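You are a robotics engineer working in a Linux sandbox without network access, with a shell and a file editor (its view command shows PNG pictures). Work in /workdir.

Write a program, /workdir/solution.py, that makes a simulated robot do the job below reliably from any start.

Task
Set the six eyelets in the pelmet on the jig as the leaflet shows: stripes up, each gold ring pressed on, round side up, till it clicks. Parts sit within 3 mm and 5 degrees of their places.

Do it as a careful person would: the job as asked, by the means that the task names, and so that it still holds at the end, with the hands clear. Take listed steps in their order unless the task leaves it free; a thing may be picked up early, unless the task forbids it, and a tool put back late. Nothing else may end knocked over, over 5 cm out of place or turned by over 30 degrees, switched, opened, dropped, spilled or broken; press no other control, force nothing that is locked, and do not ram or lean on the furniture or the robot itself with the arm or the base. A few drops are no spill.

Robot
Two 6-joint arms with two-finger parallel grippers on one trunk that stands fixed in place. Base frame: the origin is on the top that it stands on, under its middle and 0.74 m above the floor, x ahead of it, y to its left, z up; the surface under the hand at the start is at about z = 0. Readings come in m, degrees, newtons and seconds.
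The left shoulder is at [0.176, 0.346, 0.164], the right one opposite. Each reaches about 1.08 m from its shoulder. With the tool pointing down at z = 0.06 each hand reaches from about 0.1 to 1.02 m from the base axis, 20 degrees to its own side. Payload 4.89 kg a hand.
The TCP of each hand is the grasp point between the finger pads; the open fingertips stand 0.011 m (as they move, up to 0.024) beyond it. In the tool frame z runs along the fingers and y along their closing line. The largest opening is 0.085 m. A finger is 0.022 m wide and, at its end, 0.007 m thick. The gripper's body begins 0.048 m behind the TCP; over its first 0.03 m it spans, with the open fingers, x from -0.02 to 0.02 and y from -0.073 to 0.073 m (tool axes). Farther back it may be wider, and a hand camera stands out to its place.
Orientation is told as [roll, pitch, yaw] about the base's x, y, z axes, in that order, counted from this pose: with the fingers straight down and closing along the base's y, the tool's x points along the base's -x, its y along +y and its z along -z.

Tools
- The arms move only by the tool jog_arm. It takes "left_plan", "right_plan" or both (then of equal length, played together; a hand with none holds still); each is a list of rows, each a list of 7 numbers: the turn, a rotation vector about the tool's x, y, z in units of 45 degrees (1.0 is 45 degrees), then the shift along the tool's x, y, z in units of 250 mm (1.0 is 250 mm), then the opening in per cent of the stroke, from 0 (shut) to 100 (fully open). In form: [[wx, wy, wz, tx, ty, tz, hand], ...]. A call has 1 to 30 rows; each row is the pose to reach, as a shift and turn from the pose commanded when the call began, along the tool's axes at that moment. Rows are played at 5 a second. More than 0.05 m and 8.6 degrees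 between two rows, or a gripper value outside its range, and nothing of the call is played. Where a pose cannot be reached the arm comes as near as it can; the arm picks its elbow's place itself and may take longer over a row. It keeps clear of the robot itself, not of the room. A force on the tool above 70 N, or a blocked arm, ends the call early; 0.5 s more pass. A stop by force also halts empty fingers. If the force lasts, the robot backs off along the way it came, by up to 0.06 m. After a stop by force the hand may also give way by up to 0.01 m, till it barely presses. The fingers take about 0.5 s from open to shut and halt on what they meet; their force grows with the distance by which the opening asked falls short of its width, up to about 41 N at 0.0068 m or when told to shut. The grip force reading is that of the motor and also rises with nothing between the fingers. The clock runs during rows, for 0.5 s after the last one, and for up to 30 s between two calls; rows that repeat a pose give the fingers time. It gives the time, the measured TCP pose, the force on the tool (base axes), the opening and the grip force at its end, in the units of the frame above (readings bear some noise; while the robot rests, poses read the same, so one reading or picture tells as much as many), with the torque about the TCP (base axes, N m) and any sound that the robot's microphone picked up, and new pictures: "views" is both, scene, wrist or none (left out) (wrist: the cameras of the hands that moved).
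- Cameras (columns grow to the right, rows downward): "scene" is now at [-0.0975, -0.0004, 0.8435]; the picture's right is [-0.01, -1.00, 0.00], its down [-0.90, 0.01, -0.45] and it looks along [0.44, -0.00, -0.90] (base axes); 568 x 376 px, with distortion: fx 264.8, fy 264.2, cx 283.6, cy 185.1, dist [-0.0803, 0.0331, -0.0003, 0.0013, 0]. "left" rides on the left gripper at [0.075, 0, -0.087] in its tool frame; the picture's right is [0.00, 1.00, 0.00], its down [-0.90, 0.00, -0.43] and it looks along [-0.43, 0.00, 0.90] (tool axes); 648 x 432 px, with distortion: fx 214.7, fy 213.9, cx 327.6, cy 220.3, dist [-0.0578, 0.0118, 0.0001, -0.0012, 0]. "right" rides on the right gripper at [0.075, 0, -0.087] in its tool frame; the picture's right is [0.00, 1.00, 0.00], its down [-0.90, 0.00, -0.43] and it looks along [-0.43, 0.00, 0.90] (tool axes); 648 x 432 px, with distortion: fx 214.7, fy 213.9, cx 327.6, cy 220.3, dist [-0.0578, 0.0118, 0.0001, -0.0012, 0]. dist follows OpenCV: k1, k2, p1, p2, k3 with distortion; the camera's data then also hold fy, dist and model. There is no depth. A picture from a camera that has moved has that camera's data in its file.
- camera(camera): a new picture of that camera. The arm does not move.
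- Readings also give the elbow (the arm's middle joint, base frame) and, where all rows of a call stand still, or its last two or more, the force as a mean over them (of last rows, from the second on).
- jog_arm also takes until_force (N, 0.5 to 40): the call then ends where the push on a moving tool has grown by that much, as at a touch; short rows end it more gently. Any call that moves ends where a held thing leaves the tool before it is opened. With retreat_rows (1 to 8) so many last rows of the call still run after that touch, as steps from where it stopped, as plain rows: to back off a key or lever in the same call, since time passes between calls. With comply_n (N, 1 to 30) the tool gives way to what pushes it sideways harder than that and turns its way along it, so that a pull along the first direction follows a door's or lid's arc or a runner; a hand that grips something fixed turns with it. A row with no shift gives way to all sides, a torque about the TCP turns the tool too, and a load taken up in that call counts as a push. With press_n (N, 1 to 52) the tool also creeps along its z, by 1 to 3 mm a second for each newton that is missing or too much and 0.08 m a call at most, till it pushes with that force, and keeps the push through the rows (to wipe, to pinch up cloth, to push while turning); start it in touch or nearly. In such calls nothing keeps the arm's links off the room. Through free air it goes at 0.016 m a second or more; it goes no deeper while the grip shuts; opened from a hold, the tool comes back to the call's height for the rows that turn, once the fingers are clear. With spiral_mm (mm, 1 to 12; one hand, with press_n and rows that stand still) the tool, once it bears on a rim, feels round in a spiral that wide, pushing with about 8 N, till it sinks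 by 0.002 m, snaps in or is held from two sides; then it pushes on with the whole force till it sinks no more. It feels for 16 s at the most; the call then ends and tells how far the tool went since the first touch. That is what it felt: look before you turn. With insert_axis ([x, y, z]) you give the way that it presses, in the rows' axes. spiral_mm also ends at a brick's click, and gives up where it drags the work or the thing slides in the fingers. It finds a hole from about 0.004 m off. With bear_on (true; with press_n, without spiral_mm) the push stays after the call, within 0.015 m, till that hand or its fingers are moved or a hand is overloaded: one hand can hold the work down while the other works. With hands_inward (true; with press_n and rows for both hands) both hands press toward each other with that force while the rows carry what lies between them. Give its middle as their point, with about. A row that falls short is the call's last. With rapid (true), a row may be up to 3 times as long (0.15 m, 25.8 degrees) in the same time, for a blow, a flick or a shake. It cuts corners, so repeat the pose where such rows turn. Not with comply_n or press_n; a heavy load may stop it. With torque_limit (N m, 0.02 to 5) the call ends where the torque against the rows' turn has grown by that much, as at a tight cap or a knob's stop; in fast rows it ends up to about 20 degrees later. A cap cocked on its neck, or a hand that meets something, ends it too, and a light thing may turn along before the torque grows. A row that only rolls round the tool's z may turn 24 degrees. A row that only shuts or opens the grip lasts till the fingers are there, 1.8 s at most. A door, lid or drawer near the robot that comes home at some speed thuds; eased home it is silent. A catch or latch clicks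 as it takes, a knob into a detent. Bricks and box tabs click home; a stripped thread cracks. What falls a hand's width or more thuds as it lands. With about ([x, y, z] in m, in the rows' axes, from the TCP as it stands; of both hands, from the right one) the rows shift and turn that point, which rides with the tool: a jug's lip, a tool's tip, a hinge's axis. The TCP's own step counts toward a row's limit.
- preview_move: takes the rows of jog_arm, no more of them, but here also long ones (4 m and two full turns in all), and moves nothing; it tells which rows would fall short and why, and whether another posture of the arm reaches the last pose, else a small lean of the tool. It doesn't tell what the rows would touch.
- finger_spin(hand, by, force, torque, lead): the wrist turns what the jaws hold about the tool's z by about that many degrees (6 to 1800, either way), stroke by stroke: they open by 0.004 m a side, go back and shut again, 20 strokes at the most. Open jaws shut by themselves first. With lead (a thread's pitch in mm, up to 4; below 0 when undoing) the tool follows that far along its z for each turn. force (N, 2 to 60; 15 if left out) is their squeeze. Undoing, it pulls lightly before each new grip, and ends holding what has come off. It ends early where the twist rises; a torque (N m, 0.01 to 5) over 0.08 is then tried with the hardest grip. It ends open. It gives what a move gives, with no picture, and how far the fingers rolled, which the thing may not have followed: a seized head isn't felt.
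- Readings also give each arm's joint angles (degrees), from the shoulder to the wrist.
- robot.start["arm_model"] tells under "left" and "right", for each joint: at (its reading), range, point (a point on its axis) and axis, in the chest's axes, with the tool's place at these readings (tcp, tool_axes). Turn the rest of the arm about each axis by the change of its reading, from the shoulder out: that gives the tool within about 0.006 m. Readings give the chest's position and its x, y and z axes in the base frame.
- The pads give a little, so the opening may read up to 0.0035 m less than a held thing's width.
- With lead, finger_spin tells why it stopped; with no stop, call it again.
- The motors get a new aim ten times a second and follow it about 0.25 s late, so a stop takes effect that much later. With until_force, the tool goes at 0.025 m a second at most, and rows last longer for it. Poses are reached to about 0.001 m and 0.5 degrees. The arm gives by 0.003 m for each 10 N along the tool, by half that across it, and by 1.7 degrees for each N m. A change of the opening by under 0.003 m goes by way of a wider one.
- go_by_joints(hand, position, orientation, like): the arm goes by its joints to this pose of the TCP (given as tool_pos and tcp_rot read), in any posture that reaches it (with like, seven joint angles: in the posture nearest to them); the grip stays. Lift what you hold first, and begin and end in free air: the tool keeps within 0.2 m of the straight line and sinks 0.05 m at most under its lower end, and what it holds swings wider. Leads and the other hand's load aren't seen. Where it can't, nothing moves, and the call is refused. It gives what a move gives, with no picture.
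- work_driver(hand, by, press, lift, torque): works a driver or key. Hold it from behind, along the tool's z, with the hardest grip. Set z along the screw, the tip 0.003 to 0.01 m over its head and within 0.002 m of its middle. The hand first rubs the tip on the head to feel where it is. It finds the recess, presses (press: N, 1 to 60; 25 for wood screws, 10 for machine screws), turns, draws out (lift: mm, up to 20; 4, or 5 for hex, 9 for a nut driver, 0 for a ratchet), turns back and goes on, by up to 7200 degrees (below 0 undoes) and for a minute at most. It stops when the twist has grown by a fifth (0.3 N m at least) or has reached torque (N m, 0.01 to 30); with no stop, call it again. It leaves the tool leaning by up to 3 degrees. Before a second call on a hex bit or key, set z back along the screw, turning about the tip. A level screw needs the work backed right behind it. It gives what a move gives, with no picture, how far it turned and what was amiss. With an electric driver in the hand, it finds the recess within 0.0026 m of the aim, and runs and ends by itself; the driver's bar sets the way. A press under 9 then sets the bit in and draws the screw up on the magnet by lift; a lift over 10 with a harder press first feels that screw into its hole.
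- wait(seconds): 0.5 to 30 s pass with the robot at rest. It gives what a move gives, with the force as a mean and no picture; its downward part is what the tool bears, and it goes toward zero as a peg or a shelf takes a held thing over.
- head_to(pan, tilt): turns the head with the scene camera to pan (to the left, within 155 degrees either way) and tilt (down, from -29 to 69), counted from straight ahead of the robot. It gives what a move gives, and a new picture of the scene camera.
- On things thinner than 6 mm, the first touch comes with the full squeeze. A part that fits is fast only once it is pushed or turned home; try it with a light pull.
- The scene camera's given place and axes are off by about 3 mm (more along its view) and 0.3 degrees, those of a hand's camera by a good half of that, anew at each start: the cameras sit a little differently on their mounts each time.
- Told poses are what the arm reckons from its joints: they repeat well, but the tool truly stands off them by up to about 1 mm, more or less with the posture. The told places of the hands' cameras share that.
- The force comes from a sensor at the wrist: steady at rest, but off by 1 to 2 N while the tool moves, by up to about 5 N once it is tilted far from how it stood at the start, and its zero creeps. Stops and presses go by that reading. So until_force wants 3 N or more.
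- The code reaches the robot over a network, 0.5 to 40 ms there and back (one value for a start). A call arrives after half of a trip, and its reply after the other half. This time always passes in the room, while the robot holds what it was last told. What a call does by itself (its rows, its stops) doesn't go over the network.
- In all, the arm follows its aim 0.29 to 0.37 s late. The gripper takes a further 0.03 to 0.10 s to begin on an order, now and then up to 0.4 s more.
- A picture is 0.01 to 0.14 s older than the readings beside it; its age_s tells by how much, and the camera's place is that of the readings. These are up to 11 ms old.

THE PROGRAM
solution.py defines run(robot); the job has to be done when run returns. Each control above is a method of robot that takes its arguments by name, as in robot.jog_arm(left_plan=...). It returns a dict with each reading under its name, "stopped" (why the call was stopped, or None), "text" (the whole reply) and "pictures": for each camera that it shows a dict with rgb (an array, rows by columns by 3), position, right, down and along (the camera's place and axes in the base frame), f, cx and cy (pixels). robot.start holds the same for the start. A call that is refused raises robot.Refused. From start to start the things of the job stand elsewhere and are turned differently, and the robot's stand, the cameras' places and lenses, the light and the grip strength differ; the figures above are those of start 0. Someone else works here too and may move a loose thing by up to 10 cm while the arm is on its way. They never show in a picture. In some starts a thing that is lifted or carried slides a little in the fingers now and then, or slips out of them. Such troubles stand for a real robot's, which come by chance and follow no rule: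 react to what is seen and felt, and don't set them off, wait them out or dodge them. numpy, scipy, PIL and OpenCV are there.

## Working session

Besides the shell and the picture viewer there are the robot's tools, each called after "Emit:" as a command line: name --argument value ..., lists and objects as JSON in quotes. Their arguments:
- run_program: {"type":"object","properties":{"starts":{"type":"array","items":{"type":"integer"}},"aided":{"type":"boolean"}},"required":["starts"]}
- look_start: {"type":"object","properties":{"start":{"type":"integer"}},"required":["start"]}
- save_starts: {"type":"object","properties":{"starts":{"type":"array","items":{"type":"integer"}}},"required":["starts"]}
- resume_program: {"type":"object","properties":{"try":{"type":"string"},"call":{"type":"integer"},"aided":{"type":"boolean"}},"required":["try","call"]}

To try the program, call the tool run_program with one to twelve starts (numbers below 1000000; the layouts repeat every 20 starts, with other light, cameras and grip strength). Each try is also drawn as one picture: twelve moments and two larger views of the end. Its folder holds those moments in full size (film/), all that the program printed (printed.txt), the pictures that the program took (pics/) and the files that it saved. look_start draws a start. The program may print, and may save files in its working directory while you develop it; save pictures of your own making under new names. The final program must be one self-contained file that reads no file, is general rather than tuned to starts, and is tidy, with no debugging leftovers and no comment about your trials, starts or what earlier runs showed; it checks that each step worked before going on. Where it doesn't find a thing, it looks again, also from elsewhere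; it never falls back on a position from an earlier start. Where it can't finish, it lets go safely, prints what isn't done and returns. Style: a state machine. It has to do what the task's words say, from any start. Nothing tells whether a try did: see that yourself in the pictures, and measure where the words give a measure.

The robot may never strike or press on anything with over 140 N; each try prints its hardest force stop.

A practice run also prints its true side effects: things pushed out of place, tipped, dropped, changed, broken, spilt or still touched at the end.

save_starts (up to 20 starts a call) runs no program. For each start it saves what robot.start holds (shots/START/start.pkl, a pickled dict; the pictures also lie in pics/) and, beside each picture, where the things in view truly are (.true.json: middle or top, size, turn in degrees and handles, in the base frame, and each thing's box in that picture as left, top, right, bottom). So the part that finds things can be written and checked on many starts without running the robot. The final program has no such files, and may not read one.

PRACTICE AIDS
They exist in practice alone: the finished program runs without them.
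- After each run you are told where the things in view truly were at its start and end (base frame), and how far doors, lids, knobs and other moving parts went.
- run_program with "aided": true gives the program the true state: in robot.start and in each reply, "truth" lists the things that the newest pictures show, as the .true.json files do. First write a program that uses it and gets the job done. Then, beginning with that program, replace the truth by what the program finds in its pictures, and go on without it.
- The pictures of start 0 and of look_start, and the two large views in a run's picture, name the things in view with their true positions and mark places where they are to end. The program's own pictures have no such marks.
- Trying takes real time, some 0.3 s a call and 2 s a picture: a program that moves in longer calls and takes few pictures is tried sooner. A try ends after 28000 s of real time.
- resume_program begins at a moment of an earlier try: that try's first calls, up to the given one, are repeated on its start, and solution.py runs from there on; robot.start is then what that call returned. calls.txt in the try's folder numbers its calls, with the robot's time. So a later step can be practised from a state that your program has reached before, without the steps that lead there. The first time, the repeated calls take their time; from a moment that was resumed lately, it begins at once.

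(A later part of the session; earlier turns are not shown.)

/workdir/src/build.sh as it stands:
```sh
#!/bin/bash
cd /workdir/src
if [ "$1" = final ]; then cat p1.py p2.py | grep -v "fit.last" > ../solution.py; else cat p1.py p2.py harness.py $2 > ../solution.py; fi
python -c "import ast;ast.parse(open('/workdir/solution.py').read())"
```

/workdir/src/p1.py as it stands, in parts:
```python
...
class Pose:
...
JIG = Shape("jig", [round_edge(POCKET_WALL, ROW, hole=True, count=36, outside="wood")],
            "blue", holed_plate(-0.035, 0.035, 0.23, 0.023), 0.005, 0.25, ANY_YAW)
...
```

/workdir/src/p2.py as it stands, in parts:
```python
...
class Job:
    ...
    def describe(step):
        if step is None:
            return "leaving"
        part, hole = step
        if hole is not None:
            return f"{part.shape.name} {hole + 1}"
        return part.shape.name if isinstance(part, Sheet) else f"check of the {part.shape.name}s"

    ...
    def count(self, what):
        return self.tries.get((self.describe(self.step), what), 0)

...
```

Emit:
run_program --starts '[104,105,106,107,108,109,110,111,112,113,114,115]' --aided true

```text
start 104: the program ran to its end; ended at 384 s after 224 calls; force stops 0; side effects: none; picture: runs/031_start104/film.png
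truly, at the start (base frame, m): buckram strip middle [0.421, 0.282, 0.025], turned -89.0 degrees; striped pelmet middle [0.395, -0.224, 0.026], turned -91.0 degrees; eyelet collar middle [0.196, 0.456, 0.014], turned -89.0 degrees; eyelet collar middle [0.198, 0.383, 0.014], turned -89.0 degrees; eyelet collar middle [0.2, 0.31, 0.014], turned -89.0 degrees; eyelet collar middle [0.268, 0.458, 0.014], turned -89.0 degrees; eyelet collar middle [0.27, 0.385, 0.014], turned -89.0 degrees; eyelet collar middle [0.272, 0.312, 0.014], turned -89.0 degrees; eyelet ring middle [0.214, -0.29, 0.009], turned -90.0 degrees; eyelet ring middle [0.214, -0.363, 0.009], turned -90.0 degrees; eyelet ring middle [0.214, -0.436, 0.009], turned -90.0 degrees; eyelet ring middle [0.286, -0.29, 0.009], turned -90.0 degrees; eyelet ring middle [0.286, -0.363, 0.009], turned -90.0 degrees; eyelet ring middle [0.286, -0.436, 0.009], turned -90.0 degrees; leaflet middle [0.607, 0.018, 0.133], turned -93.0 degrees; buckram rest middle [0.421, 0.282, 0.012], turned -89.0 degrees
truly, at the end (base frame, m): buckram strip middle [0.271, 0.01, 0.029], turned -90.0 degrees; striped pelmet middle [0.243, 0.01, 0.031], turned -90.0 degrees; eyelet collar middle [0.27, 0.185, 0.029], turned -135.0 degrees; eyelet collar middle [0.27, 0.045, 0.029], turned -104.0 degrees; eyelet collar middle [0.27, -0.095, 0.029], turned -79.0 degrees; eyelet collar middle [0.269, 0.114, 0.029], turned -131.0 degrees; eyelet collar middle [0.27, -0.025, 0.029], turned -108.0 degrees; eyelet collar middle [0.271, -0.165, 0.029], turned -91.0 degrees; eyelet ring middle [0.269, 0.114, 0.037], turned -100.0 degrees; eyelet ring middle [0.27, -0.025, 0.037], turned -81.0 degrees; eyelet ring middle [0.271, -0.165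, 0.037], turned -54.0 degrees; eyelet ring middle [0.27, 0.185, 0.037], turned -90.0 degrees; eyelet ring middle [0.27, 0.045, 0.037], turned -74.0 degrees; eyelet ring middle [0.27, -0.095, 0.037], turned -56.0 degrees; buckram rest middle [0.421, 0.282, 0.012], turned -89.0 degrees; front ring tray middle [0.25, -0.363, 0.005], turned -90.0 degrees
END t 383.7 calls 224 finished True {}

start 105: the program ran to its end; ended at 402 s after 237 calls; force stops 0; side effects: none; picture: runs/031_start105/film.png
truly, at the start (base frame, m): buckram strip middle [0.396, 0.236, 0.025], turned -89.0 degrees; striped pelmet middle [0.406, -0.216, 0.026], turned -93.0 degrees; eyelet collar middle [0.214, 0.456, 0.014], turned -90.0 degrees; eyelet collar middle [0.214, 0.383, 0.014], turned -90.0 degrees; eyelet collar middle [0.286, 0.456, 0.014], turned -90.0 degrees; eyelet collar middle [0.286, 0.383, 0.014], turned -90.0 degrees; eyelet collar middle [0.286, 0.31, 0.014], turned -90.0 degrees; eyelet ring middle [0.207, -0.285, 0.009], turned -94.0 degrees; eyelet ring middle [0.202, -0.358, 0.009], turned -94.0 degrees; eyelet ring middle [0.196, -0.431, 0.009], turned -94.0 degrees; eyelet ring middle [0.279, -0.29, 0.009], turned -94.0 degrees; eyelet ring middle [0.274, -0.363, 0.009], turned -94.0 degrees; eyelet ring middle [0.268, -0.436, 0.009], turned -94.0 degrees; leaflet middle [0.61, 0.014, 0.133], turned -87.0 degrees; pelmet rest middle [0.407, -0.216, 0.012], turned -93.0 degrees; buckram rest middle [0.396, 0.236, 0.012], turned -89.0 degrees
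truly, at the end (base frame, m): buckram strip middle [0.271, 0.01, 0.029], turned -90.0 degrees; striped pelmet middle [0.243, 0.011, 0.031], turned -90.0 degrees; eyelet collar middle [0.27, 0.184, 0.029], turned -134.0 degrees; eyelet collar middle [0.269, 0.046, 0.029], turned -105.0 degrees; eyelet collar middle [0.271, -0.094, 0.029], turned -84.0 degrees; eyelet collar middle [0.27, 0.115, 0.029], turned -130.0 degrees; eyelet collar middle [0.271, -0.025, 0.029], turned -111.0 degrees; eyelet collar middle [0.27, -0.165, 0.029], turned -103.0 degrees; eyelet ring middle [0.27, 0.184, 0.037], turned -104.0 degrees; eyelet ring middle [0.271, -0.025, 0.037], turned -89.0 degrees; eyelet ring middle [0.27, -0.165, 0.037], turned -59.0 degrees; eyelet ring middle [0.27, 0.115, 0.037], turned -96.0 degrees; eyelet ring middle [0.269, 0.046, 0.037], turned -80.0 degrees; eyelet ring middle [0.271, -0.094, 0.037], turned -59.0 degrees; back ring tray middle [0.25, 0.383, 0.005], turned -90.0 degrees; buckram rest middle [0.396, 0.236, 0.012], turned -89.0 degrees
END t 402.4 calls 237 finished True {}

start 106: the program ran to its end; ended at 370 s after 226 calls; force stops 0; side effects: none; picture: runs/031_start106/film.png
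truly, at the start (base frame, m): buckram strip middle [0.399, 0.242, 0.025], turned -90.0 degrees; striped pelmet middle [0.407, -0.242, 0.026], turned -91.0 degrees; eyelet collar middle [0.206, 0.448, 0.014], turned -86.0 degrees; eyelet collar middle [0.21, 0.375, 0.014], turned -86.0 degrees; eyelet collar middle [0.215, 0.303, 0.014], turned -86.0 degrees; eyelet collar middle [0.278, 0.453, 0.014], turned -86.0 degrees; eyelet collar middle [0.282, 0.38, 0.014], turned -86.0 degrees; eyelet collar middle [0.287, 0.307, 0.014], turned -86.0 degrees; eyelet ring middle [0.218, -0.285, 0.009], turned -93.0 degrees; eyelet ring middle [0.215, -0.358, 0.009], turned -93.0 degrees; eyelet ring middle [0.211, -0.431, 0.009], turned -93.0 degrees; eyelet ring middle [0.29, -0.288, 0.009], turned -93.0 degrees; eyelet ring middle [0.287, -0.361, 0.009], turned -93.0 degrees; eyelet ring middle [0.283, -0.434, 0.009], turned -93.0 degrees; pelmet rest middle [0.408, -0.242, 0.012], turned -91.0 degrees; buckram rest middle [0.399, 0.242, 0.012], turned -90.0 degrees
truly, at the end (base frame, m): buckram strip middle [0.271, 0.01, 0.029], turned -90.0 degrees; striped pelmet middle [0.244, 0.01, 0.031], turned -90.0 degrees; eyelet collar middle [0.27, 0.185, 0.029], turned -129.0 degrees; eyelet collar middle [0.27, -0.025, 0.029], turned -101.0 degrees; eyelet collar middle [0.271, -0.165, 0.029], turned -77.0 degrees; eyelet collar middle [0.27, 0.116, 0.029], turned -125.0 degrees; eyelet collar middle [0.271, 0.045, 0.029], turned -106.0 degrees; eyelet collar middle [0.271, -0.095, 0.029], turned -90.0 degrees; eyelet ring middle [0.27, 0.185, 0.037], turned -102.0 degrees; eyelet ring middle [0.27, -0.025, 0.037], turned -84.0 degrees; eyelet ring middle [0.271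, -0.095, 0.037], turned -58.0 degrees; eyelet ring middle [0.27, 0.116, 0.037], turned -93.0 degrees; eyelet ring middle [0.271, 0.045, 0.037], turned -78.0 degrees; eyelet ring middle [0.271, -0.165, 0.037], turned -77.0 degrees; pelmet rest middle [0.408, -0.242, 0.012], turned -91.0 degrees; front ring tray middle [0.251, -0.359, 0.005], turned -93.0 degrees
END t 370.1 calls 226 finished True {}

start 107: the program ran to its end; ended at 383 s after 226 calls; force stops 0; side effects: none; picture: runs/031_start107/film.png
truly, at the start (base frame, m): buckram strip middle [0.417, 0.281, 0.025], turned -95.0 degrees; striped pelmet middle [0.405, -0.237, 0.026], turned -94.0 degrees; eyelet collar middle [0.217, 0.458, 0.014], turned -97.0 degrees; eyelet collar middle [0.209, 0.386, 0.014], turned -97.0 degrees; eyelet collar middle [0.2, 0.313, 0.014], turned -97.0 degrees; eyelet collar middle [0.289, 0.45, 0.014], turned -97.0 degrees; eyelet collar middle [0.28, 0.377, 0.014], turned -97.0 degrees; eyelet collar middle [0.272, 0.305, 0.014], turned -97.0 degrees; eyelet ring middle [0.205, -0.304, 0.009], turned -89.0 degrees; eyelet ring middle [0.206, -0.377, 0.009], turned -89.0 degrees; eyelet ring middle [0.207, -0.45, 0.009], turned -89.0 degrees; eyelet ring middle [0.277, -0.303, 0.009], turned -89.0 degrees; eyelet ring middle [0.278, -0.376, 0.009], turned -89.0 degrees; eyelet ring middle [0.279, -0.449, 0.009], turned -89.0 degrees; leaflet middle [0.609, -0.014, 0.133], turned -90.0 degrees; buckram rest middle [0.417, 0.281, 0.012], turned -95.0 degrees
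truly, at the end (base frame, m): buckram strip middle [0.271, 0.01, 0.029], turned -90.0 degrees; striped pelmet middle [0.243, 0.011, 0.031], turned -90.0 degrees; eyelet collar middle [0.271, 0.185, 0.029], turned -137.0 degrees; eyelet collar middle [0.27, 0.045, 0.029], turned -115.0 degrees; eyelet collar middle [0.27, -0.095, 0.029], turned -89.0 degrees; eyelet collar middle [0.271, 0.115, 0.029], turned -135.0 degrees; eyelet collar middle [0.27, -0.025, 0.029], turned -117.0 degrees; eyelet collar middle [0.27, -0.165, 0.029], turned -103.0 degrees; eyelet ring middle [0.271, 0.115, 0.037], turned -98.0 degrees; eyelet ring middle [0.27, -0.025, 0.037], turned -72.0 degrees; eyelet ring middle [0.27, -0.165, 0.037], turned -49.0 degrees; eyelet ring middle [0.271, 0.185, 0.037], turned -87.0 degrees; eyelet ring middle [0.27, 0.045, 0.037], turned -71.0 degrees; eyelet ring middle [0.27, -0.095, 0.037], turned -52.0 degrees; buckram rest middle [0.417, 0.281, 0.012], turned -95.0 degrees; back ring tray middle [0.245, 0.382, 0.005], turned -97.0 degrees
END t 383.2 calls 226 finished True {}

start 108: the program ran to its end; ended at 369 s after 225 calls; force stops 0; side effects: none; picture: runs/031_start108/film.png
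truly, at the start (base frame, m): buckram strip middle [0.42, 0.291, 0.025], turned -88.0 degrees; striped pelmet middle [0.401, -0.215, 0.026], turned -93.0 degrees; eyelet collar middle [0.225, 0.314, 0.014], turned -77.0 degrees; eyelet collar middle [0.263, 0.472, 0.014], turned -77.0 degrees; eyelet collar middle [0.279, 0.401, 0.014], turned -77.0 degrees; eyelet collar middle [0.295, 0.329, 0.014], turned -77.0 degrees; eyelet ring middle [0.211, -0.297, 0.009], turned -89.0 degrees; eyelet ring middle [0.213, -0.37, 0.009], turned -89.0 degrees; eyelet ring middle [0.215, -0.443, 0.009], turned -89.0 degrees; eyelet ring middle [0.283, -0.295, 0.009], turned -89.0 degrees; eyelet ring middle [0.285, -0.368, 0.009], turned -89.0 degrees; eyelet ring middle [0.287, -0.441, 0.009], turned -89.0 degrees; leaflet middle [0.597, 0.017, 0.133], turned -91.0 degrees; buckram rest middle [0.42, 0.291, 0.012], turned -88.0 degrees; pelmet rest middle [0.401, -0.215, 0.012], turned -93.0 degrees
truly, at the end (base frame, m): buckram strip middle [0.271, 0.011, 0.029], turned -90.0 degrees; striped pelmet middle [0.243, 0.01, 0.031], turned -90.0 degrees; eyelet collar middle [0.27, 0.115, 0.029], turned -123.0 degrees; eyelet collar middle [0.271, -0.024, 0.029], turned -94.0 degrees; eyelet collar middle [0.27, -0.165, 0.029], turned -74.0 degrees; eyelet collar middle [0.27, 0.185, 0.029], turned -123.0 degrees; eyelet collar middle [0.27, 0.046, 0.029], turned -103.0 degrees; eyelet collar middle [0.27, -0.094, 0.029], turned -87.0 degrees; eyelet ring middle [0.27, 0.115, 0.037], turned -98.0 degrees; eyelet ring middle [0.271, -0.024, 0.037], turned -78.0 degrees; eyelet ring middle [0.27, -0.165, 0.037], turned -51.0 degrees; eyelet ring middle [0.27, 0.185, 0.037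], turned -88.0 degrees; eyelet ring middle [0.27, 0.046, 0.037], turned -71.0 degrees; eyelet ring middle [0.27, -0.094, 0.037], turned -54.0 degrees; buckram rest middle [0.42, 0.291, 0.012], turned -88.0 degrees; front ring tray middle [0.249, -0.369, 0.005], turned -89.0 degrees
END t 368.9 calls 225 finished True {}

start 109: the program ran to its end; ended at 383 s after 228 calls; force stops 0; side effects: none; picture: runs/031_start109/film.png
truly, at the start (base frame, m): buckram strip middle [0.397, 0.252, 0.025], turned -88.0 degrees; striped pelmet middle [0.396, -0.217, 0.026], turned -89.0 degrees; eyelet collar middle [0.196, 0.452, 0.014], turned -89.0 degrees; eyelet collar middle [0.197, 0.379, 0.014], turned -89.0 degrees; eyelet collar middle [0.198, 0.306, 0.014], turned -89.0 degrees; eyelet collar middle [0.268, 0.453, 0.014], turned -89.0 degrees; eyelet collar middle [0.269, 0.38, 0.014], turned -89.0 degrees; eyelet collar middle [0.27, 0.307, 0.014], turned -89.0 degrees; eyelet ring middle [0.2, -0.29, 0.009], turned -90.0 degrees; eyelet ring middle [0.2, -0.363, 0.009], turned -90.0 degrees; eyelet ring middle [0.201, -0.436, 0.009], turned -90.0 degrees; eyelet ring middle [0.272, -0.289, 0.009], turned -90.0 degrees; eyelet ring middle [0.272, -0.362, 0.009], turned -90.0 degrees; eyelet ring middle [0.273, -0.435, 0.009], turned -90.0 degrees; leaflet middle [0.605, -0.039, 0.133], turned -90.0 degrees; pelmet rest middle [0.396, -0.217, 0.012], turned -89.0 degrees
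truly, at the end (base frame, m): buckram strip middle [0.27, 0.01, 0.029], turned -90.0 degrees; striped pelmet middle [0.242, 0.01, 0.031], turned -90.0 degrees; eyelet collar middle [0.27, 0.186, 0.029], turned -134.0 degrees; eyelet collar middle [0.271, 0.044, 0.029], turned -104.0 degrees; eyelet collar middle [0.271, -0.095, 0.029], turned -79.0 degrees; eyelet collar middle [0.269, 0.115, 0.029], turned -129.0 degrees; eyelet collar middle [0.27, -0.024, 0.029], turned -107.0 degrees; eyelet collar middle [0.27, -0.165, 0.029], turned -89.0 degrees; eyelet ring middle [0.269, 0.115, 0.037], turned -100.0 degrees; eyelet ring middle [0.27, -0.024, 0.037], turned -82.0 degrees; eyelet ring middle [0.27, -0.165, 0.037], turned -50.0 degrees; eyelet ring middle [0.27, 0.186, 0.037], turned -91.0 degrees; eyelet ring middle [0.271, -0.095, 0.037], turned -55.0 degrees; buckram rest middle [0.397, 0.252, 0.012], turned -88.0 degrees; front ring tray middle [0.236, -0.362, 0.005], turned -90.0 degrees; back ring tray middle [0.233, 0.38, 0.005], turned -89.0 degrees
END t 382.8 calls 228 finished True {}

start 110: the program ran to its end; ended at 370 s after 224 calls; force stops 0; side effects: none; picture: runs/031_start110/film.png
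truly, at the start (base frame, m): buckram strip middle [0.413, 0.247, 0.025], turned -87.0 degrees; striped pelmet middle [0.42, -0.304, 0.026], turned -90.0 degrees; eyelet collar middle [0.21, 0.402, 0.014], turned -95.0 degrees; eyelet collar middle [0.203, 0.329, 0.014], turned -95.0 degrees; eyelet collar middle [0.288, 0.468, 0.014], turned -95.0 degrees; eyelet collar middle [0.281, 0.396, 0.014], turned -95.0 degrees; eyelet collar middle [0.275, 0.323, 0.014], turned -95.0 degrees; eyelet ring middle [0.198, -0.283, 0.009], turned -88.0 degrees; eyelet ring middle [0.201, -0.356, 0.009], turned -88.0 degrees; eyelet ring middle [0.204, -0.429, 0.009], turned -88.0 degrees; eyelet ring middle [0.27, -0.28, 0.009], turned -88.0 degrees; eyelet ring middle [0.273, -0.353, 0.009], turned -88.0 degrees; eyelet ring middle [0.276, -0.426, 0.009], turned -88.0 degrees; leaflet middle [0.62, 0.059, 0.133], turned -89.0 degrees; pelmet rest middle [0.421, -0.304, 0.012], turned -90.0 degrees; buckram rest middle [0.413, 0.247, 0.012], turned -87.0 degrees
truly, at the end (base frame, m): buckram strip middle [0.271, 0.01, 0.029], turned -90.0 degrees; striped pelmet middle [0.243, 0.01, 0.031], turned -90.0 degrees; eyelet collar middle [0.269, 0.186, 0.029], turned -144.0 degrees; eyelet collar middle [0.27, 0.045, 0.029], turned -117.0 degrees; eyelet collar middle [0.271, -0.094, 0.029], turned -92.0 degrees; eyelet collar middle [0.27, 0.115, 0.029], turned -137.0 degrees; eyelet collar middle [0.27, -0.025, 0.029], turned -119.0 degrees; eyelet collar middle [0.27, -0.166, 0.029], turned -101.0 degrees; eyelet ring middle [0.27, 0.115, 0.037], turned -98.0 degrees; eyelet ring middle [0.27, -0.025, 0.037], turned -82.0 degrees; eyelet ring middle [0.27, -0.166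, 0.037], turned -54.0 degrees; eyelet ring middle [0.269, 0.186, 0.037], turned -91.0 degrees; eyelet ring middle [0.27, 0.045, 0.037], turned -76.0 degrees; eyelet ring middle [0.271, -0.094, 0.037], turned -56.0 degrees; pelmet rest middle [0.421, -0.304, 0.012], turned -90.0 degrees; buckram rest middle [0.413, 0.247, 0.012], turned -87.0 degrees
END t 370.4 calls 224 finished True {}

start 111: the program ran to its end; ended at 389 s after 233 calls; force stops 0; side effects: none; picture: runs/031_start111/film.png
truly, at the start (base frame, m): buckram strip middle [0.404, 0.249, 0.025], turned -90.0 degrees; striped pelmet middle [0.394, -0.238, 0.026], turned -89.0 degrees; eyelet collar middle [0.223, 0.451, 0.014], turned -92.0 degrees; eyelet collar middle [0.221, 0.379, 0.014], turned -92.0 degrees; eyelet collar middle [0.219, 0.306, 0.014], turned -92.0 degrees; eyelet collar middle [0.295, 0.449, 0.014], turned -92.0 degrees; eyelet collar middle [0.293, 0.376, 0.014], turned -92.0 degrees; eyelet collar middle [0.291, 0.303, 0.014], turned -92.0 degrees; eyelet ring middle [0.207, -0.3, 0.009], turned -95.0 degrees; eyelet ring middle [0.2, -0.373, 0.009], turned -95.0 degrees; eyelet ring middle [0.194, -0.446, 0.009], turned -95.0 degrees; eyelet ring middle [0.278, -0.307, 0.009], turned -95.0 degrees; eyelet ring middle [0.272, -0.379, 0.009], turned -95.0 degrees; eyelet ring middle [0.266, -0.452, 0.009], turned -95.0 degrees; leaflet middle [0.605, 0.051, 0.133], turned -95.0 degrees; pelmet rest middle [0.395, -0.238, 0.012], turned -89.0 degrees
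truly, at the end (base frame, m): buckram strip middle [0.271, 0.01, 0.029], turned -90.0 degrees; striped pelmet middle [0.243, 0.011, 0.031], turned -90.0 degrees; eyelet collar middle [0.27, 0.185, 0.029], turned -133.0 degrees; eyelet collar middle [0.269, 0.044, 0.029], turned -106.0 degrees; eyelet collar middle [0.27, -0.095, 0.029], turned -85.0 degrees; eyelet collar middle [0.27, 0.116, 0.029], turned -130.0 degrees; eyelet collar middle [0.27, -0.025, 0.029], turned -110.0 degrees; eyelet collar middle [0.27, -0.165, 0.029], turned -95.0 degrees; eyelet ring middle [0.27, 0.185, 0.037], turned -103.0 degrees; eyelet ring middle [0.269, 0.044, 0.037], turned -83.0 degrees; eyelet ring middle [0.27, -0.165, 0.037], turned -54.0 degrees; eyelet ring middle [0.27, 0.116, 0.037], turned -93.0 degrees; eyelet ring middle [0.27, -0.025, 0.037], turned -76.0 degrees; eyelet ring middle [0.27, -0.095, 0.037], turned -56.0 degrees; back ring tray middle [0.257, 0.377, 0.005], turned -92.0 degrees; buckram rest middle [0.404, 0.249, 0.012], turned -90.0 degrees
END t 388.8 calls 233 finished True {}

start 112: the program ran to its end; ended at 379 s after 224 calls; force stops 0; side effects: none; picture: runs/031_start112/film.png
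truly, at the start (base frame, m): buckram strip middle [0.405, 0.248, 0.025], turned -89.0 degrees; striped pelmet middle [0.41, -0.242, 0.026], turned -92.0 degrees; eyelet collar middle [0.206, 0.453, 0.014], turned -85.0 degrees; eyelet collar middle [0.213, 0.38, 0.014], turned -85.0 degrees; eyelet collar middle [0.22, 0.307, 0.014], turned -85.0 degrees; eyelet collar middle [0.278, 0.459, 0.014], turned -85.0 degrees; eyelet collar middle [0.284, 0.387, 0.014], turned -85.0 degrees; eyelet collar middle [0.291, 0.314, 0.014], turned -85.0 degrees; eyelet ring middle [0.202, -0.295, 0.009], turned -84.0 degrees; eyelet ring middle [0.209, -0.367, 0.009], turned -84.0 degrees; eyelet ring middle [0.216, -0.44, 0.009], turned -84.0 degrees; eyelet ring middle [0.273, -0.288, 0.009], turned -84.0 degrees; eyelet ring middle [0.28, -0.36, 0.009], turned -84.0 degrees; eyelet ring middle [0.287, -0.433, 0.009], turned -84.0 degrees; leaflet middle [0.61, 0.016, 0.133], turned -93.0 degrees; buckram rest middle [0.405, 0.248, 0.012], turned -89.0 degrees
truly, at the end (base frame, m): buckram strip middle [0.271, 0.011, 0.029], turned -90.0 degrees; striped pelmet middle [0.244, 0.01, 0.031], turned -90.0 degrees; eyelet collar middle [0.27, 0.115, 0.029], turned -128.0 degrees; eyelet collar middle [0.271, -0.024, 0.029], turned -101.0 degrees; eyelet collar middle [0.271, -0.165, 0.029], turned -78.0 degrees; eyelet collar middle [0.271, 0.185, 0.029], turned -126.0 degrees; eyelet collar middle [0.27, 0.045, 0.029], turned -107.0 degrees; eyelet collar middle [0.27, -0.094, 0.029], turned -90.0 degrees; eyelet ring middle [0.27, 0.115, 0.037], turned -94.0 degrees; eyelet ring middle [0.271, -0.024, 0.037], turned -74.0 degrees; eyelet ring middle [0.271, -0.165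, 0.037], turned -48.0 degrees; eyelet ring middle [0.271, 0.185, 0.037], turned -86.0 degrees; eyelet ring middle [0.27, 0.045, 0.037], turned -69.0 degrees; eyelet ring middle [0.27, -0.094, 0.037], turned -51.0 degrees; buckram rest middle [0.405, 0.248, 0.012], turned -89.0 degrees; back ring tray middle [0.249, 0.383, 0.005], turned -85.0 degrees
END t 378.6 calls 224 finished True {}

start 113: the program ran to its end; ended at 382 s after 242 calls; force stops 0; side effects: none; picture: runs/031_start113/film.png
truly, at the start (base frame, m): buckram strip middle [0.402, 0.284, 0.025], turned -93.0 degrees; striped pelmet middle [0.396, -0.222, 0.026], turned -89.0 degrees; eyelet collar middle [0.199, 0.466, 0.014], turned -86.0 degrees; eyelet collar middle [0.204, 0.394, 0.014], turned -86.0 degrees; eyelet collar middle [0.208, 0.321, 0.014], turned -86.0 degrees; eyelet collar middle [0.271, 0.471, 0.014], turned -86.0 degrees; eyelet collar middle [0.276, 0.398, 0.014], turned -86.0 degrees; eyelet collar middle [0.28, 0.325, 0.014], turned -86.0 degrees; eyelet ring middle [0.212, -0.287, 0.009], turned -92.0 degrees; eyelet ring middle [0.209, -0.36, 0.009], turned -92.0 degrees; eyelet ring middle [0.206, -0.433, 0.009], turned -92.0 degrees; eyelet ring middle [0.284, -0.29, 0.009], turned -92.0 degrees; eyelet ring middle [0.281, -0.363, 0.009], turned -92.0 degrees; eyelet ring middle [0.278, -0.436, 0.009], turned -92.0 degrees; leaflet middle [0.593, -0.059, 0.133], turned -87.0 degrees; buckram rest middle [0.402, 0.284, 0.012], turned -93.0 degrees
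truly, at the end (base frame, m): buckram strip middle [0.271, 0.011, 0.029], turned -90.0 degrees; striped pelmet middle [0.244, 0.01, 0.031], turned -90.0 degrees; eyelet collar middle [0.27, 0.186, 0.029], turned -135.0 degrees; eyelet collar middle [0.27, 0.046, 0.029], turned -105.0 degrees; eyelet collar middle [0.27, -0.164, 0.029], turned -75.0 degrees; eyelet collar middle [0.271, 0.115, 0.029], turned -131.0 degrees; eyelet collar middle [0.27, -0.024, 0.029], turned -110.0 degrees; eyelet collar middle [0.27, -0.094, 0.029], turned -93.0 degrees; eyelet ring middle [0.271, 0.115, 0.037], turned -101.0 degrees; eyelet ring middle [0.27, -0.024, 0.037], turned -84.0 degrees; eyelet ring middle [0.27, -0.164, 0.037], turned -57.0 degrees; eyelet ring middle [0.27, 0.186, 0.037], turned -92.0 degrees; eyelet ring middle [0.27, 0.046, 0.037], turned -77.0 degrees; eyelet ring middle [0.27, -0.094, 0.037], turned -58.0 degrees; buckram rest middle [0.402, 0.284, 0.012], turned -93.0 degrees; front ring tray middle [0.245, -0.362, 0.005], turned -92.0 degrees
END t 382.3 calls 242 finished True {}

start 114: the program ran to its end; ended at 383 s after 224 calls; force stops 0; side effects: none; picture: runs/031_start114/film.png
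truly, at the start (base frame, m): buckram strip middle [0.41, 0.235, 0.025], turned -90.0 degrees; striped pelmet middle [0.414, -0.306, 0.026], turned -85.0 degrees; eyelet collar middle [0.23, 0.472, 0.014], turned -96.0 degrees; eyelet collar middle [0.222, 0.399, 0.014], turned -96.0 degrees; eyelet collar middle [0.215, 0.327, 0.014], turned -96.0 degrees; eyelet collar middle [0.301, 0.465, 0.014], turned -96.0 degrees; eyelet collar middle [0.294, 0.392, 0.014], turned -96.0 degrees; eyelet collar middle [0.287, 0.32, 0.014], turned -96.0 degrees; eyelet ring middle [0.217, -0.297, 0.009], turned -98.0 degrees; eyelet ring middle [0.206, -0.369, 0.009], turned -98.0 degrees; eyelet ring middle [0.288, -0.308, 0.009], turned -98.0 degrees; eyelet ring middle [0.278, -0.38, 0.009], turned -98.0 degrees; leaflet middle [0.618, -0.036, 0.133], turned -90.0 degrees; buckram rest middle [0.41, 0.235, 0.012], turned -90.0 degrees; back ring tray middle [0.258, 0.396, 0.005], turned -96.0 degrees; pelmet rest middle [0.415, -0.306, 0.012], turned -85.0 degrees
truly, at the end (base frame, m): buckram strip middle [0.271, 0.01, 0.029], turned -90.0 degrees; striped pelmet middle [0.243, 0.01, 0.031], turned -90.0 degrees; eyelet collar middle [0.27, 0.185, 0.029], turned -143.0 degrees; eyelet collar middle [0.27, 0.045, 0.029], turned -118.0 degrees; eyelet collar middle [0.271, -0.096, 0.029], turned -94.0 degrees; eyelet collar middle [0.27, 0.116, 0.029], turned -136.0 degrees; eyelet collar middle [0.27, -0.025, 0.029], turned -119.0 degrees; eyelet collar middle [0.271, -0.164, 0.029], turned -102.0 degrees; eyelet ring middle [0.27, 0.185, 0.037], turned -106.0 degrees; eyelet ring middle [0.27, 0.045, 0.037], turned -87.0 degrees; eyelet ring middle [0.271, -0.096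, 0.037], turned -59.0 degrees; eyelet ring middle [0.27, 0.116, 0.037], turned -95.0 degrees; eyelet ring middle [0.27, -0.025, 0.037], turned -80.0 degrees; eyelet ring middle [0.271, -0.164, 0.037], turned -60.0 degrees; pelmet rest middle [0.415, -0.306, 0.012], turned -85.0 degrees; back ring tray middle [0.258, 0.396, 0.005], turned -96.0 degrees
END t 383.4 calls 224 finished True {}

start 115: the program ran to its end; ended at 360 s after 224 calls; force stops 0; side effects: none; picture: runs/031_start115/film.png
truly, at the start (base frame, m): buckram strip middle [0.392, 0.256, 0.025], turned -90.0 degrees; striped pelmet middle [0.402, -0.27, 0.026], turned -90.0 degrees; eyelet collar middle [0.195, 0.45, 0.014], turned -85.0 degrees; eyelet collar middle [0.201, 0.377, 0.014], turned -85.0 degrees; eyelet collar middle [0.207, 0.305, 0.014], turned -85.0 degrees; eyelet collar middle [0.267, 0.456, 0.014], turned -85.0 degrees; eyelet collar middle [0.273, 0.383, 0.014], turned -85.0 degrees; eyelet collar middle [0.279, 0.31, 0.014], turned -85.0 degrees; eyelet ring middle [0.212, -0.282, 0.009], turned -91.0 degrees; eyelet ring middle [0.211, -0.355, 0.009], turned -91.0 degrees; eyelet ring middle [0.21, -0.428, 0.009], turned -91.0 degrees; eyelet ring middle [0.284, -0.283, 0.009], turned -91.0 degrees; eyelet ring middle [0.283, -0.356, 0.009], turned -91.0 degrees; eyelet ring middle [0.282, -0.429, 0.009], turned -91.0 degrees; leaflet middle [0.597, 0.054, 0.133], turned -94.0 degrees; buckram rest middle [0.392, 0.256, 0.012], turned -90.0 degrees
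truly, at the end (base frame, m): buckram strip middle [0.271, 0.011, 0.029], turned -90.0 degrees; striped pelmet middle [0.243, 0.01, 0.031], turned -90.0 degrees; eyelet collar middle [0.27, 0.185, 0.029], turned -128.0 degrees; eyelet collar middle [0.271, -0.025, 0.029], turned -103.0 degrees; eyelet collar middle [0.271, -0.165, 0.029], turned -76.0 degrees; eyelet collar middle [0.27, 0.115, 0.029], turned -126.0 degrees; eyelet collar middle [0.271, 0.045, 0.029], turned -105.0 degrees; eyelet collar middle [0.271, -0.095, 0.029], turned -88.0 degrees; eyelet ring middle [0.27, 0.115, 0.037], turned -101.0 degrees; eyelet ring middle [0.271, -0.025, 0.037], turned -84.0 degrees; eyelet ring middle [0.271, -0.165, 0.037], turned -58.0 degrees; eyelet ring middle [0.27, 0.185, 0.037], turned -92.0 degrees; eyelet ring middle [0.271, 0.045, 0.037], turned -77.0 degrees; eyelet ring middle [0.271, -0.095, 0.037], turned -59.0 degrees; pelmet rest middle [0.403, -0.27, 0.012], turned -90.0 degrees; buckram rest middle [0.392, 0.256, 0.012], turned -90.0 degrees
END t 360.2 calls 224 finished True {}
```

```bash
cd /workdir/src && cat f1.py && cat > f3.py <<'E'


def fault(job, tap):
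    """the first grasp at each thing aims beside it"""
    import random
    rnd = random.Random(int(tap.start['left_tool_pos'][0] * 1e4))
    offs = {}
    def off():
        key = job.describe(job.step)
        if job.count('fetch') != 1: return None
        if key not in offs:
            d, a = rnd.choice((0.005, 0.009, 0.014, 0.02, 0.028) if isinstance(job.part, Round) else (0.004, 0.008, 0.015, 0.03, 0.05)), rnd.uniform(0, 6.28)
            offs[key] = np.array([d * math.cos(a), d * math.sin(a), 0]); tap.log.append(f'OFFSET {key} {offs[key] * 1e3}'); print(key, 'off', np.round(offs[key][:2] * 1e3), end=' ; ')
        return offs[key]
    lp = job.loose_parts
    def loose(view, least=0.65):
        r = lp(view, least); o = off()
        return r if o is None else [Pose(p.p + o, p.r) for p in r]
    job.loose_parts = loose
    rs = job.round_side_up
    job.round_side_up = lambda: True if job.count('fetch') == 1 else rs()
    fr = find_row
    def row(view, shape, heights):
        r = fr(view, shape, heights)
        if r is None or shape is JIG or off() is None: return r
        return Pose(r.p + off(), r.r)
    globals()['find_row'] = row
E
./build.sh dev f3.py
```

```text
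# drops each part once, somewhere in its first carry
def fault(job, tap):
    import random
    rnd = random.Random(int(tap.start['right_tool_pos'][0] * 1e4) + SEED)
    play, dropped = Hand.play, set()
    def play2(self, rows, **o):
        key = tap.state
        if key.startswith(('set_part', 'lay_sheet')) and o.get('views') and key not in dropped and any(k in key for k in KINDS):
            dropped.add(key)
            k = rnd.choice([rnd.randrange(1, len(rows)), rnd.randrange(max(1, len(rows) - 7), len(rows))])
            wide = 100 * (self.width + 0.006) / STROKE
            play(self, rows[:k] + [r[:6] + [wide] for r in (rows[k:] + rows[-1:] * 3)[:3]])
            r = play(self, self.rows([self.pose.raised(0.004)] * 2), views='wrist')
            name = key.split(':')[1].rstrip('123456')
            tap.log.append(f'DROP {key} row {k}/{len(rows)}')
            print('drop', key.split(':')[1], f'{k}/{len(rows)}', [w for w in tap.where(name) if w[2] > 1 or (w[0][2] > .02 and not abs(w[0][0] - .27) < .002)], end='; ')
            return {**r, 'stopped': 'left'}
        return play(self, rows, **o)
    Hand.play = play2
KINDS = ('collar', 'ring', 'strip', 'pelmet'); SEED = 0
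```

Emit:
run_program --starts '[116,117,118,119]' --aided true

```text
start 116: the program ran to its end; ended at 548 s after 328 calls; force stops 0; side effects: none; picture: runs/032_start116/film.png
truly, at the start (base frame, m): buckram strip middle [0.401, 0.263, 0.025], turned -91.0 degrees; striped pelmet middle [0.415, -0.221, 0.026], turned -89.0 degrees; eyelet collar middle [0.214, 0.456, 0.014], turned -90.0 degrees; eyelet collar middle [0.214, 0.383, 0.014], turned -90.0 degrees; eyelet collar middle [0.214, 0.31, 0.014], turned -90.0 degrees; eyelet collar middle [0.286, 0.456, 0.014], turned -90.0 degrees; eyelet collar middle [0.286, 0.383, 0.014], turned -90.0 degrees; eyelet collar middle [0.286, 0.31, 0.014], turned -90.0 degrees; eyelet ring middle [0.217, -0.285, 0.009], turned -93.0 degrees; eyelet ring middle [0.214, -0.358, 0.009], turned -93.0 degrees; eyelet ring middle [0.211, -0.431, 0.009], turned -93.0 degrees; eyelet ring middle [0.289, -0.288, 0.009], turned -93.0 degrees; eyelet ring middle [0.286, -0.361, 0.009], turned -93.0 degrees; eyelet ring middle [0.283, -0.434, 0.009], turned -93.0 degrees; leaflet middle [0.605, 0.039, 0.133], turned -88.0 degrees; pelmet rest middle [0.415, -0.221, 0.012], turned -89.0 degrees
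truly, at the end (base frame, m): buckram strip middle [0.27, 0.01, 0.029], turned -90.0 degrees; striped pelmet middle [0.244, 0.01, 0.031], turned -90.0 degrees; eyelet collar middle [0.271, 0.185, 0.029], turned -149.0 degrees; eyelet collar middle [0.271, 0.045, 0.029], turned -93.0 degrees; eyelet collar middle [0.27, -0.095, 0.029], turned -84.0 degrees; eyelet collar middle [0.27, 0.116, 0.029], turned -130.0 degrees; eyelet collar middle [0.27, -0.025, 0.029], turned -99.0 degrees; eyelet collar middle [0.27, -0.165, 0.029], turned -108.0 degrees; eyelet ring middle [0.271, 0.185, 0.037], turned -102.0 degrees; eyelet ring middle [0.27, -0.025, 0.037], turned -82.0 degrees; eyelet ring middle [0.27, -0.165, 0.037], turned -48.0 degrees; eyelet ring middle [0.27, 0.116, 0.037], turned -75.0 degrees; eyelet ring middle [0.271, 0.045, 0.037], turned -78.0 degrees; eyelet ring middle [0.27, -0.095, 0.037], turned -62.0 degrees; buckram rest middle [0.402, 0.269, 0.012], turned -91.0 degrees; back ring tray middle [0.25, 0.383, 0.005], turned -90.0 degrees
collar 1 off [ 11. -17.] ; call 22 collar 1: the fingers did not close on it
collar 2 off [-3.  4.] ; collar 3 off [-18.  21.] ; call 62 collar 3: the fingers did not close on it
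collar 4 off [-13.  -5.] ; call 86 collar 4: the fingers did not close on it
collar 5 off [-4. 13.] ; call 110 collar 5: the fingers did not close on it
collar 6 off [28.  1.] ; call 134 collar 6: the fingers did not close on it
strip off [44. 23.] ; call 160 strip: something is in the way of the fingers
pelmet off [-8. -2.] ; call 188 pelmet: something is in the way of the fingers
ring 6 off [-24. -14.] ; call 215 ring 6: the fingers did not close on it
ring 5 off [13.  6.] ; call 239 ring 5: the fingers did not close on it
ring 4 off [-5.  1.] ; ring 3 off [-3. -9.] ; ring 2 off [1. 5.] ; ring 1 off [ -8. -18.] ; call 306 ring 1: the fingers did not close on it
END t 548.5 calls 328 finished True {('collar 1', 'fetch'): 2, ('collar 3', 'fetch'): 2, ('collar 4', 'fetch'): 2, ('collar 5', 'fetch'): 2, ('collar 6', 'fetch'): 2, ('strip', 'fetch'): 2, ('pelmet', 'fetch'): 2, ('ring 6', 'fetch'): 2, ('ring 5', 'fetch'): 2, ('ring 1', 'fetch'): 2}

start 117: the program ran to its end; ended at 528 s after 314 calls; force stops 0; side effects: none; picture: runs/032_start117/film.png
truly, at the start (base frame, m): buckram strip middle [0.424, 0.262, 0.025], turned -93.0 degrees; striped pelmet middle [0.412, -0.247, 0.026], turned -89.0 degrees; eyelet collar middle [0.227, 0.319, 0.014], turned -89.0 degrees; eyelet collar middle [0.295, 0.466, 0.014], turned -89.0 degrees; eyelet collar middle [0.297, 0.393, 0.014], turned -89.0 degrees; eyelet collar middle [0.299, 0.32, 0.014], turned -89.0 degrees; eyelet ring middle [0.209, -0.281, 0.009], turned -88.0 degrees; eyelet ring middle [0.211, -0.354, 0.009], turned -88.0 degrees; eyelet ring middle [0.214, -0.427, 0.009], turned -88.0 degrees; eyelet ring middle [0.281, -0.279, 0.009], turned -88.0 degrees; eyelet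 ring middle [0.283, -0.352, 0.009], turned -88.0 degrees; eyelet ring middle [0.285, -0.425, 0.009], turned -88.0 degrees; leaflet middle [0.606, 0.054, 0.133], turned -90.0 degrees; pelmet rest middle [0.413, -0.247, 0.012], turned -89.0 degrees; eyelet setting jig middle [0.245, 0.01, 0.019], turned -90.0 degrees; buckram rest middle [0.424, 0.262, 0.012], turned -93.0 degrees
truly, at the end (base frame, m): buckram strip middle [0.271, 0.01, 0.029], turned -90.0 degrees; striped pelmet middle [0.243, 0.01, 0.031], turned -90.0 degrees; eyelet collar middle [0.271, 0.186, 0.029], turned -139.0 degrees; eyelet collar middle [0.271, 0.045, 0.029], turned -110.0 degrees; eyelet collar middle [0.271, -0.165, 0.029], turned -73.0 degrees; eyelet collar middle [0.27, 0.115, 0.029], turned -136.0 degrees; eyelet collar middle [0.271, -0.025, 0.029], turned -91.0 degrees; eyelet collar middle [0.27, -0.095, 0.029], turned -103.0 degrees; eyelet ring middle [0.27, 0.115, 0.037], turned -114.0 degrees; eyelet ring middle [0.271, -0.025, 0.037], turned -83.0 degrees; eyelet ring middle [0.271, -0.165, 0.037], turned -57.0 degrees; eyelet ring middle [0.271, 0.186, 0.037], turned -90.0 degrees; eyelet ring middle [0.271, 0.045, 0.037], turned -75.0 degrees; eyelet ring middle [0.27, -0.095, 0.037], turned -57.0 degrees; buckram rest middle [0.424, 0.262, 0.012], turned -93.0 degrees; back ring tray middle [0.261, 0.393, 0.005], turned -89.0 degrees
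collar 1 off [-16.  13.] ; call 22 collar 1: the fingers did not close on it
collar 2 off [21. 18.] ; call 46 collar 2: the fingers did not close on it
collar 3 off [-17. -10.] ; call 70 collar 3: the fingers did not close on it
collar 4 off [4. 3.] ; collar 5 off [-0.  9.] ; collar 6 off [-16.  23.] ; call 122 collar 6: the fingers did not close on it
strip off [ -3. -30.] ; call 147 strip: something is in the way of the fingers
pelmet off [14.  6.] ; call 186 pelmet: something is in the way of the fingers
ring 6 off [5. 0.] ; ring 5 off [-7.  5.] ; call 225 ring 5: the fingers met something on the way down
ring 4 off [5. 1.] ; ring 3 off [-5.  0.] ; ring 2 off [ 1. -5.] ; ring 1 off [12. -7.] ; call 292 ring 1: the fingers did not close on it
END t 528.0 calls 314 finished True {('collar 1', 'fetch'): 2, ('collar 2', 'fetch'): 2, ('collar 3', 'fetch'): 2, ('collar 6', 'fetch'): 2, ('strip', 'fetch'): 2, ('pelmet', 'fetch'): 2, ('ring 5', 'fetch'): 2, ('ring 1', 'fetch'): 2}

start 118: the program ran to its end; ended at 567 s after 333 calls; force stops 0; side effects: none; picture: runs/032_start118/film.png
truly, at the start (base frame, m): buckram strip middle [0.419, 0.289, 0.025], turned -85.0 degrees; striped pelmet middle [0.42, -0.235, 0.026], turned -91.0 degrees; eyelet collar middle [0.205, 0.448, 0.014], turned -89.0 degrees; eyelet collar middle [0.207, 0.375, 0.014], turned -89.0 degrees; eyelet collar middle [0.208, 0.302, 0.014], turned -89.0 degrees; eyelet collar middle [0.277, 0.449, 0.014], turned -89.0 degrees; eyelet collar middle [0.279, 0.376, 0.014], turned -89.0 degrees; eyelet collar middle [0.28, 0.303, 0.014], turned -89.0 degrees; eyelet ring middle [0.211, -0.288, 0.009], turned -87.0 degrees; eyelet ring middle [0.215, -0.361, 0.009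], turned -87.0 degrees; eyelet ring middle [0.219, -0.434, 0.009], turned -87.0 degrees; eyelet ring middle [0.282, -0.284, 0.009], turned -87.0 degrees; eyelet ring middle [0.287, -0.357, 0.009], turned -87.0 degrees; eyelet ring middle [0.291, -0.43, 0.009], turned -87.0 degrees; leaflet middle [0.613, 0.032, 0.133], turned -89.0 degrees; buckram rest middle [0.419, 0.289, 0.012], turned -85.0 degrees
truly, at the end (base frame, m): buckram strip middle [0.27, 0.017, 0.029], turned -89.0 degrees; striped pelmet middle [0.243, 0.017, 0.031], turned -89.0 degrees; eyelet collar middle [0.269, 0.192, 0.029], turned -112.0 degrees; eyelet collar middle [0.271, -0.018, 0.029], turned -97.0 degrees; eyelet collar middle [0.272, -0.089, 0.029], turned -65.0 degrees; eyelet collar middle [0.27, 0.122, 0.029], turned -134.0 degrees; eyelet collar middle [0.27, 0.052, 0.029], turned -79.0 degrees; eyelet collar middle [0.273, -0.158, 0.029], turned -91.0 degrees; eyelet ring middle [0.21, -0.291, 0.009], turned -86.0 degrees; eyelet ring middle [0.212, -0.364, 0.009], turned -86.0 degrees; eyelet ring middle [0.218, -0.437, 0.009], turned -85.0 degrees; eyelet ring middle [0.303, -0.245, 0.011], turned -49.0 degrees; eyelet ring middle [0.283, -0.358, 0.009], turned -85.0 degrees; eyelet ring middle [0.289, -0.431, 0.009], turned -85.0 degrees; buckram rest middle [0.419, 0.289, 0.012], turned -85.0 degrees; back ring tray middle [0.245, 0.376, 0.005], turned -89.0 degrees
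collar 1 off [ 5. -0.] ; collar 2 off [-4. -8.] ; call 34 collar 2: the fingers met something on the way down
collar 3 off [ -9. -10.] ; call 58 collar 3: the fingers did not close on it
collar 4 off [-13.  16.] ; call 82 collar 4: the fingers did not close on it
collar 5 off [14. -4.] ; call 106 collar 5: the fingers did not close on it
collar 6 off [ 3. -4.] ; strip off [ 3. -3.] ; pelmet off [6. 5.] ; call 163 pelmet: something is in the way of the fingers
ring 6 off [ -0. -14.] ; call 190 ring 6: the fingers did not close on it
call 200 ring 6: the fingers did not close on it
call 210 ring 6: it is no longer in the fingers
call 223 ring 6: the fingers did not close on it
call 234 ring 6: it is no longer in the fingers
call 245 ring 6: the fingers met something on the way down
call 282 ring 6: it does not go in
call 322 ring 6: it does not go in
Not done: ring 6, ring 5, ring 4, ring 3, ring 2, ring 1, check of the rings
END t 567.3 calls 333 finished False {('collar 2', 'fetch'): 2, ('collar 3', 'fetch'): 2, ('collar 4', 'fetch'): 2, ('collar 5', 'fetch'): 2, ('pelmet', 'fetch'): 2, ('ring 6', 'fetch'): 9, ('ring 6', 'setback'): 8}

start 119: the program ran to its end; ended at 480 s after 286 calls; force stops 0; side effects: none; picture: runs/032_start119/film.png
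truly, at the start (base frame, m): buckram strip middle [0.403, 0.284, 0.025], turned -88.0 degrees; striped pelmet middle [0.408, -0.242, 0.026], turned -89.0 degrees; eyelet collar middle [0.214, 0.456, 0.014], turned -90.0 degrees; eyelet collar middle [0.214, 0.383, 0.014], turned -90.0 degrees; eyelet collar middle [0.214, 0.31, 0.014], turned -90.0 degrees; eyelet collar middle [0.286, 0.456, 0.014], turned -90.0 degrees; eyelet collar middle [0.286, 0.383, 0.014], turned -90.0 degrees; eyelet collar middle [0.286, 0.31, 0.014], turned -90.0 degrees; eyelet ring middle [0.202, -0.301, 0.009], turned -86.0 degrees; eyelet ring middle [0.206, -0.374, 0.009], turned -86.0 degrees; eyelet ring middle [0.211, -0.447, 0.009], turned -86.0 degrees; eyelet ring middle [0.273, -0.297, 0.009], turned -86.0 degrees; eyelet ring middle [0.278, -0.37, 0.009], turned -86.0 degrees; eyelet ring middle [0.283, -0.442, 0.009], turned -86.0 degrees; leaflet middle [0.616, 0.05, 0.133], turned -91.0 degrees; buckram rest middle [0.403, 0.284, 0.012], turned -88.0 degrees
truly, at the end (base frame, m): buckram strip middle [0.27, 0.01, 0.029], turned -90.0 degrees; striped pelmet middle [0.243, 0.01, 0.031], turned -90.0 degrees; eyelet collar middle [0.27, 0.185, 0.029], turned -134.0 degrees; eyelet collar middle [0.271, 0.046, 0.029], turned -96.0 degrees; eyelet collar middle [0.27, -0.165, 0.029], turned -84.0 degrees; eyelet collar middle [0.271, 0.114, 0.029], turned -131.0 degrees; eyelet collar middle [0.27, -0.025, 0.029], turned -111.0 degrees; eyelet collar middle [0.269, -0.095, 0.029], turned -134.0 degrees; eyelet ring middle [0.271, 0.114, 0.037], turned -93.0 degrees; eyelet ring middle [0.27, -0.025, 0.037], turned -71.0 degrees; eyelet ring middle [0.27, -0.165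, 0.037], turned -50.0 degrees; eyelet ring middle [0.27, 0.185, 0.037], turned -87.0 degrees; eyelet ring middle [0.271, 0.046, 0.037], turned -62.0 degrees; eyelet ring middle [0.269, -0.095, 0.037], turned -49.0 degrees; buckram rest middle [0.403, 0.284, 0.012], turned -88.0 degrees; front ring tray middle [0.256, -0.368, 0.005], turned -87.0 degrees
collar 1 off [ -9. -10.] ; call 22 collar 1: the fingers did not close on it
collar 2 off [-5. -7.] ; collar 3 off [5. 1.] ; collar 4 off [-23.  16.] ; call 74 collar 4: the fingers did not close on it
collar 5 off [-1.  9.] ; collar 6 off [ 9. -1.] ; call 112 collar 6: it is no longer in the fingers
strip off [-4.  1.] ; pelmet off [-3. -3.] ; ring 6 off [-4.  2.] ; ring 5 off [-6. -6.] ; ring 4 off [  0. -20.] ; call 205 ring 4: the fingers did not close on it
ring 3 off [-9. 26.] ; call 236 ring 3: the fingers did not close on it
ring 2 off [-8. -4.] ; ring 1 off [-8.  3.] ; END t 479.6 calls 286 finished True {('collar 1', 'fetch'): 2, ('collar 4', 'fetch'): 2, ('collar 6', 'fetch'): 2, ('ring 4', 'fetch'): 2, ('ring 3', 'fetch'): 2}
```

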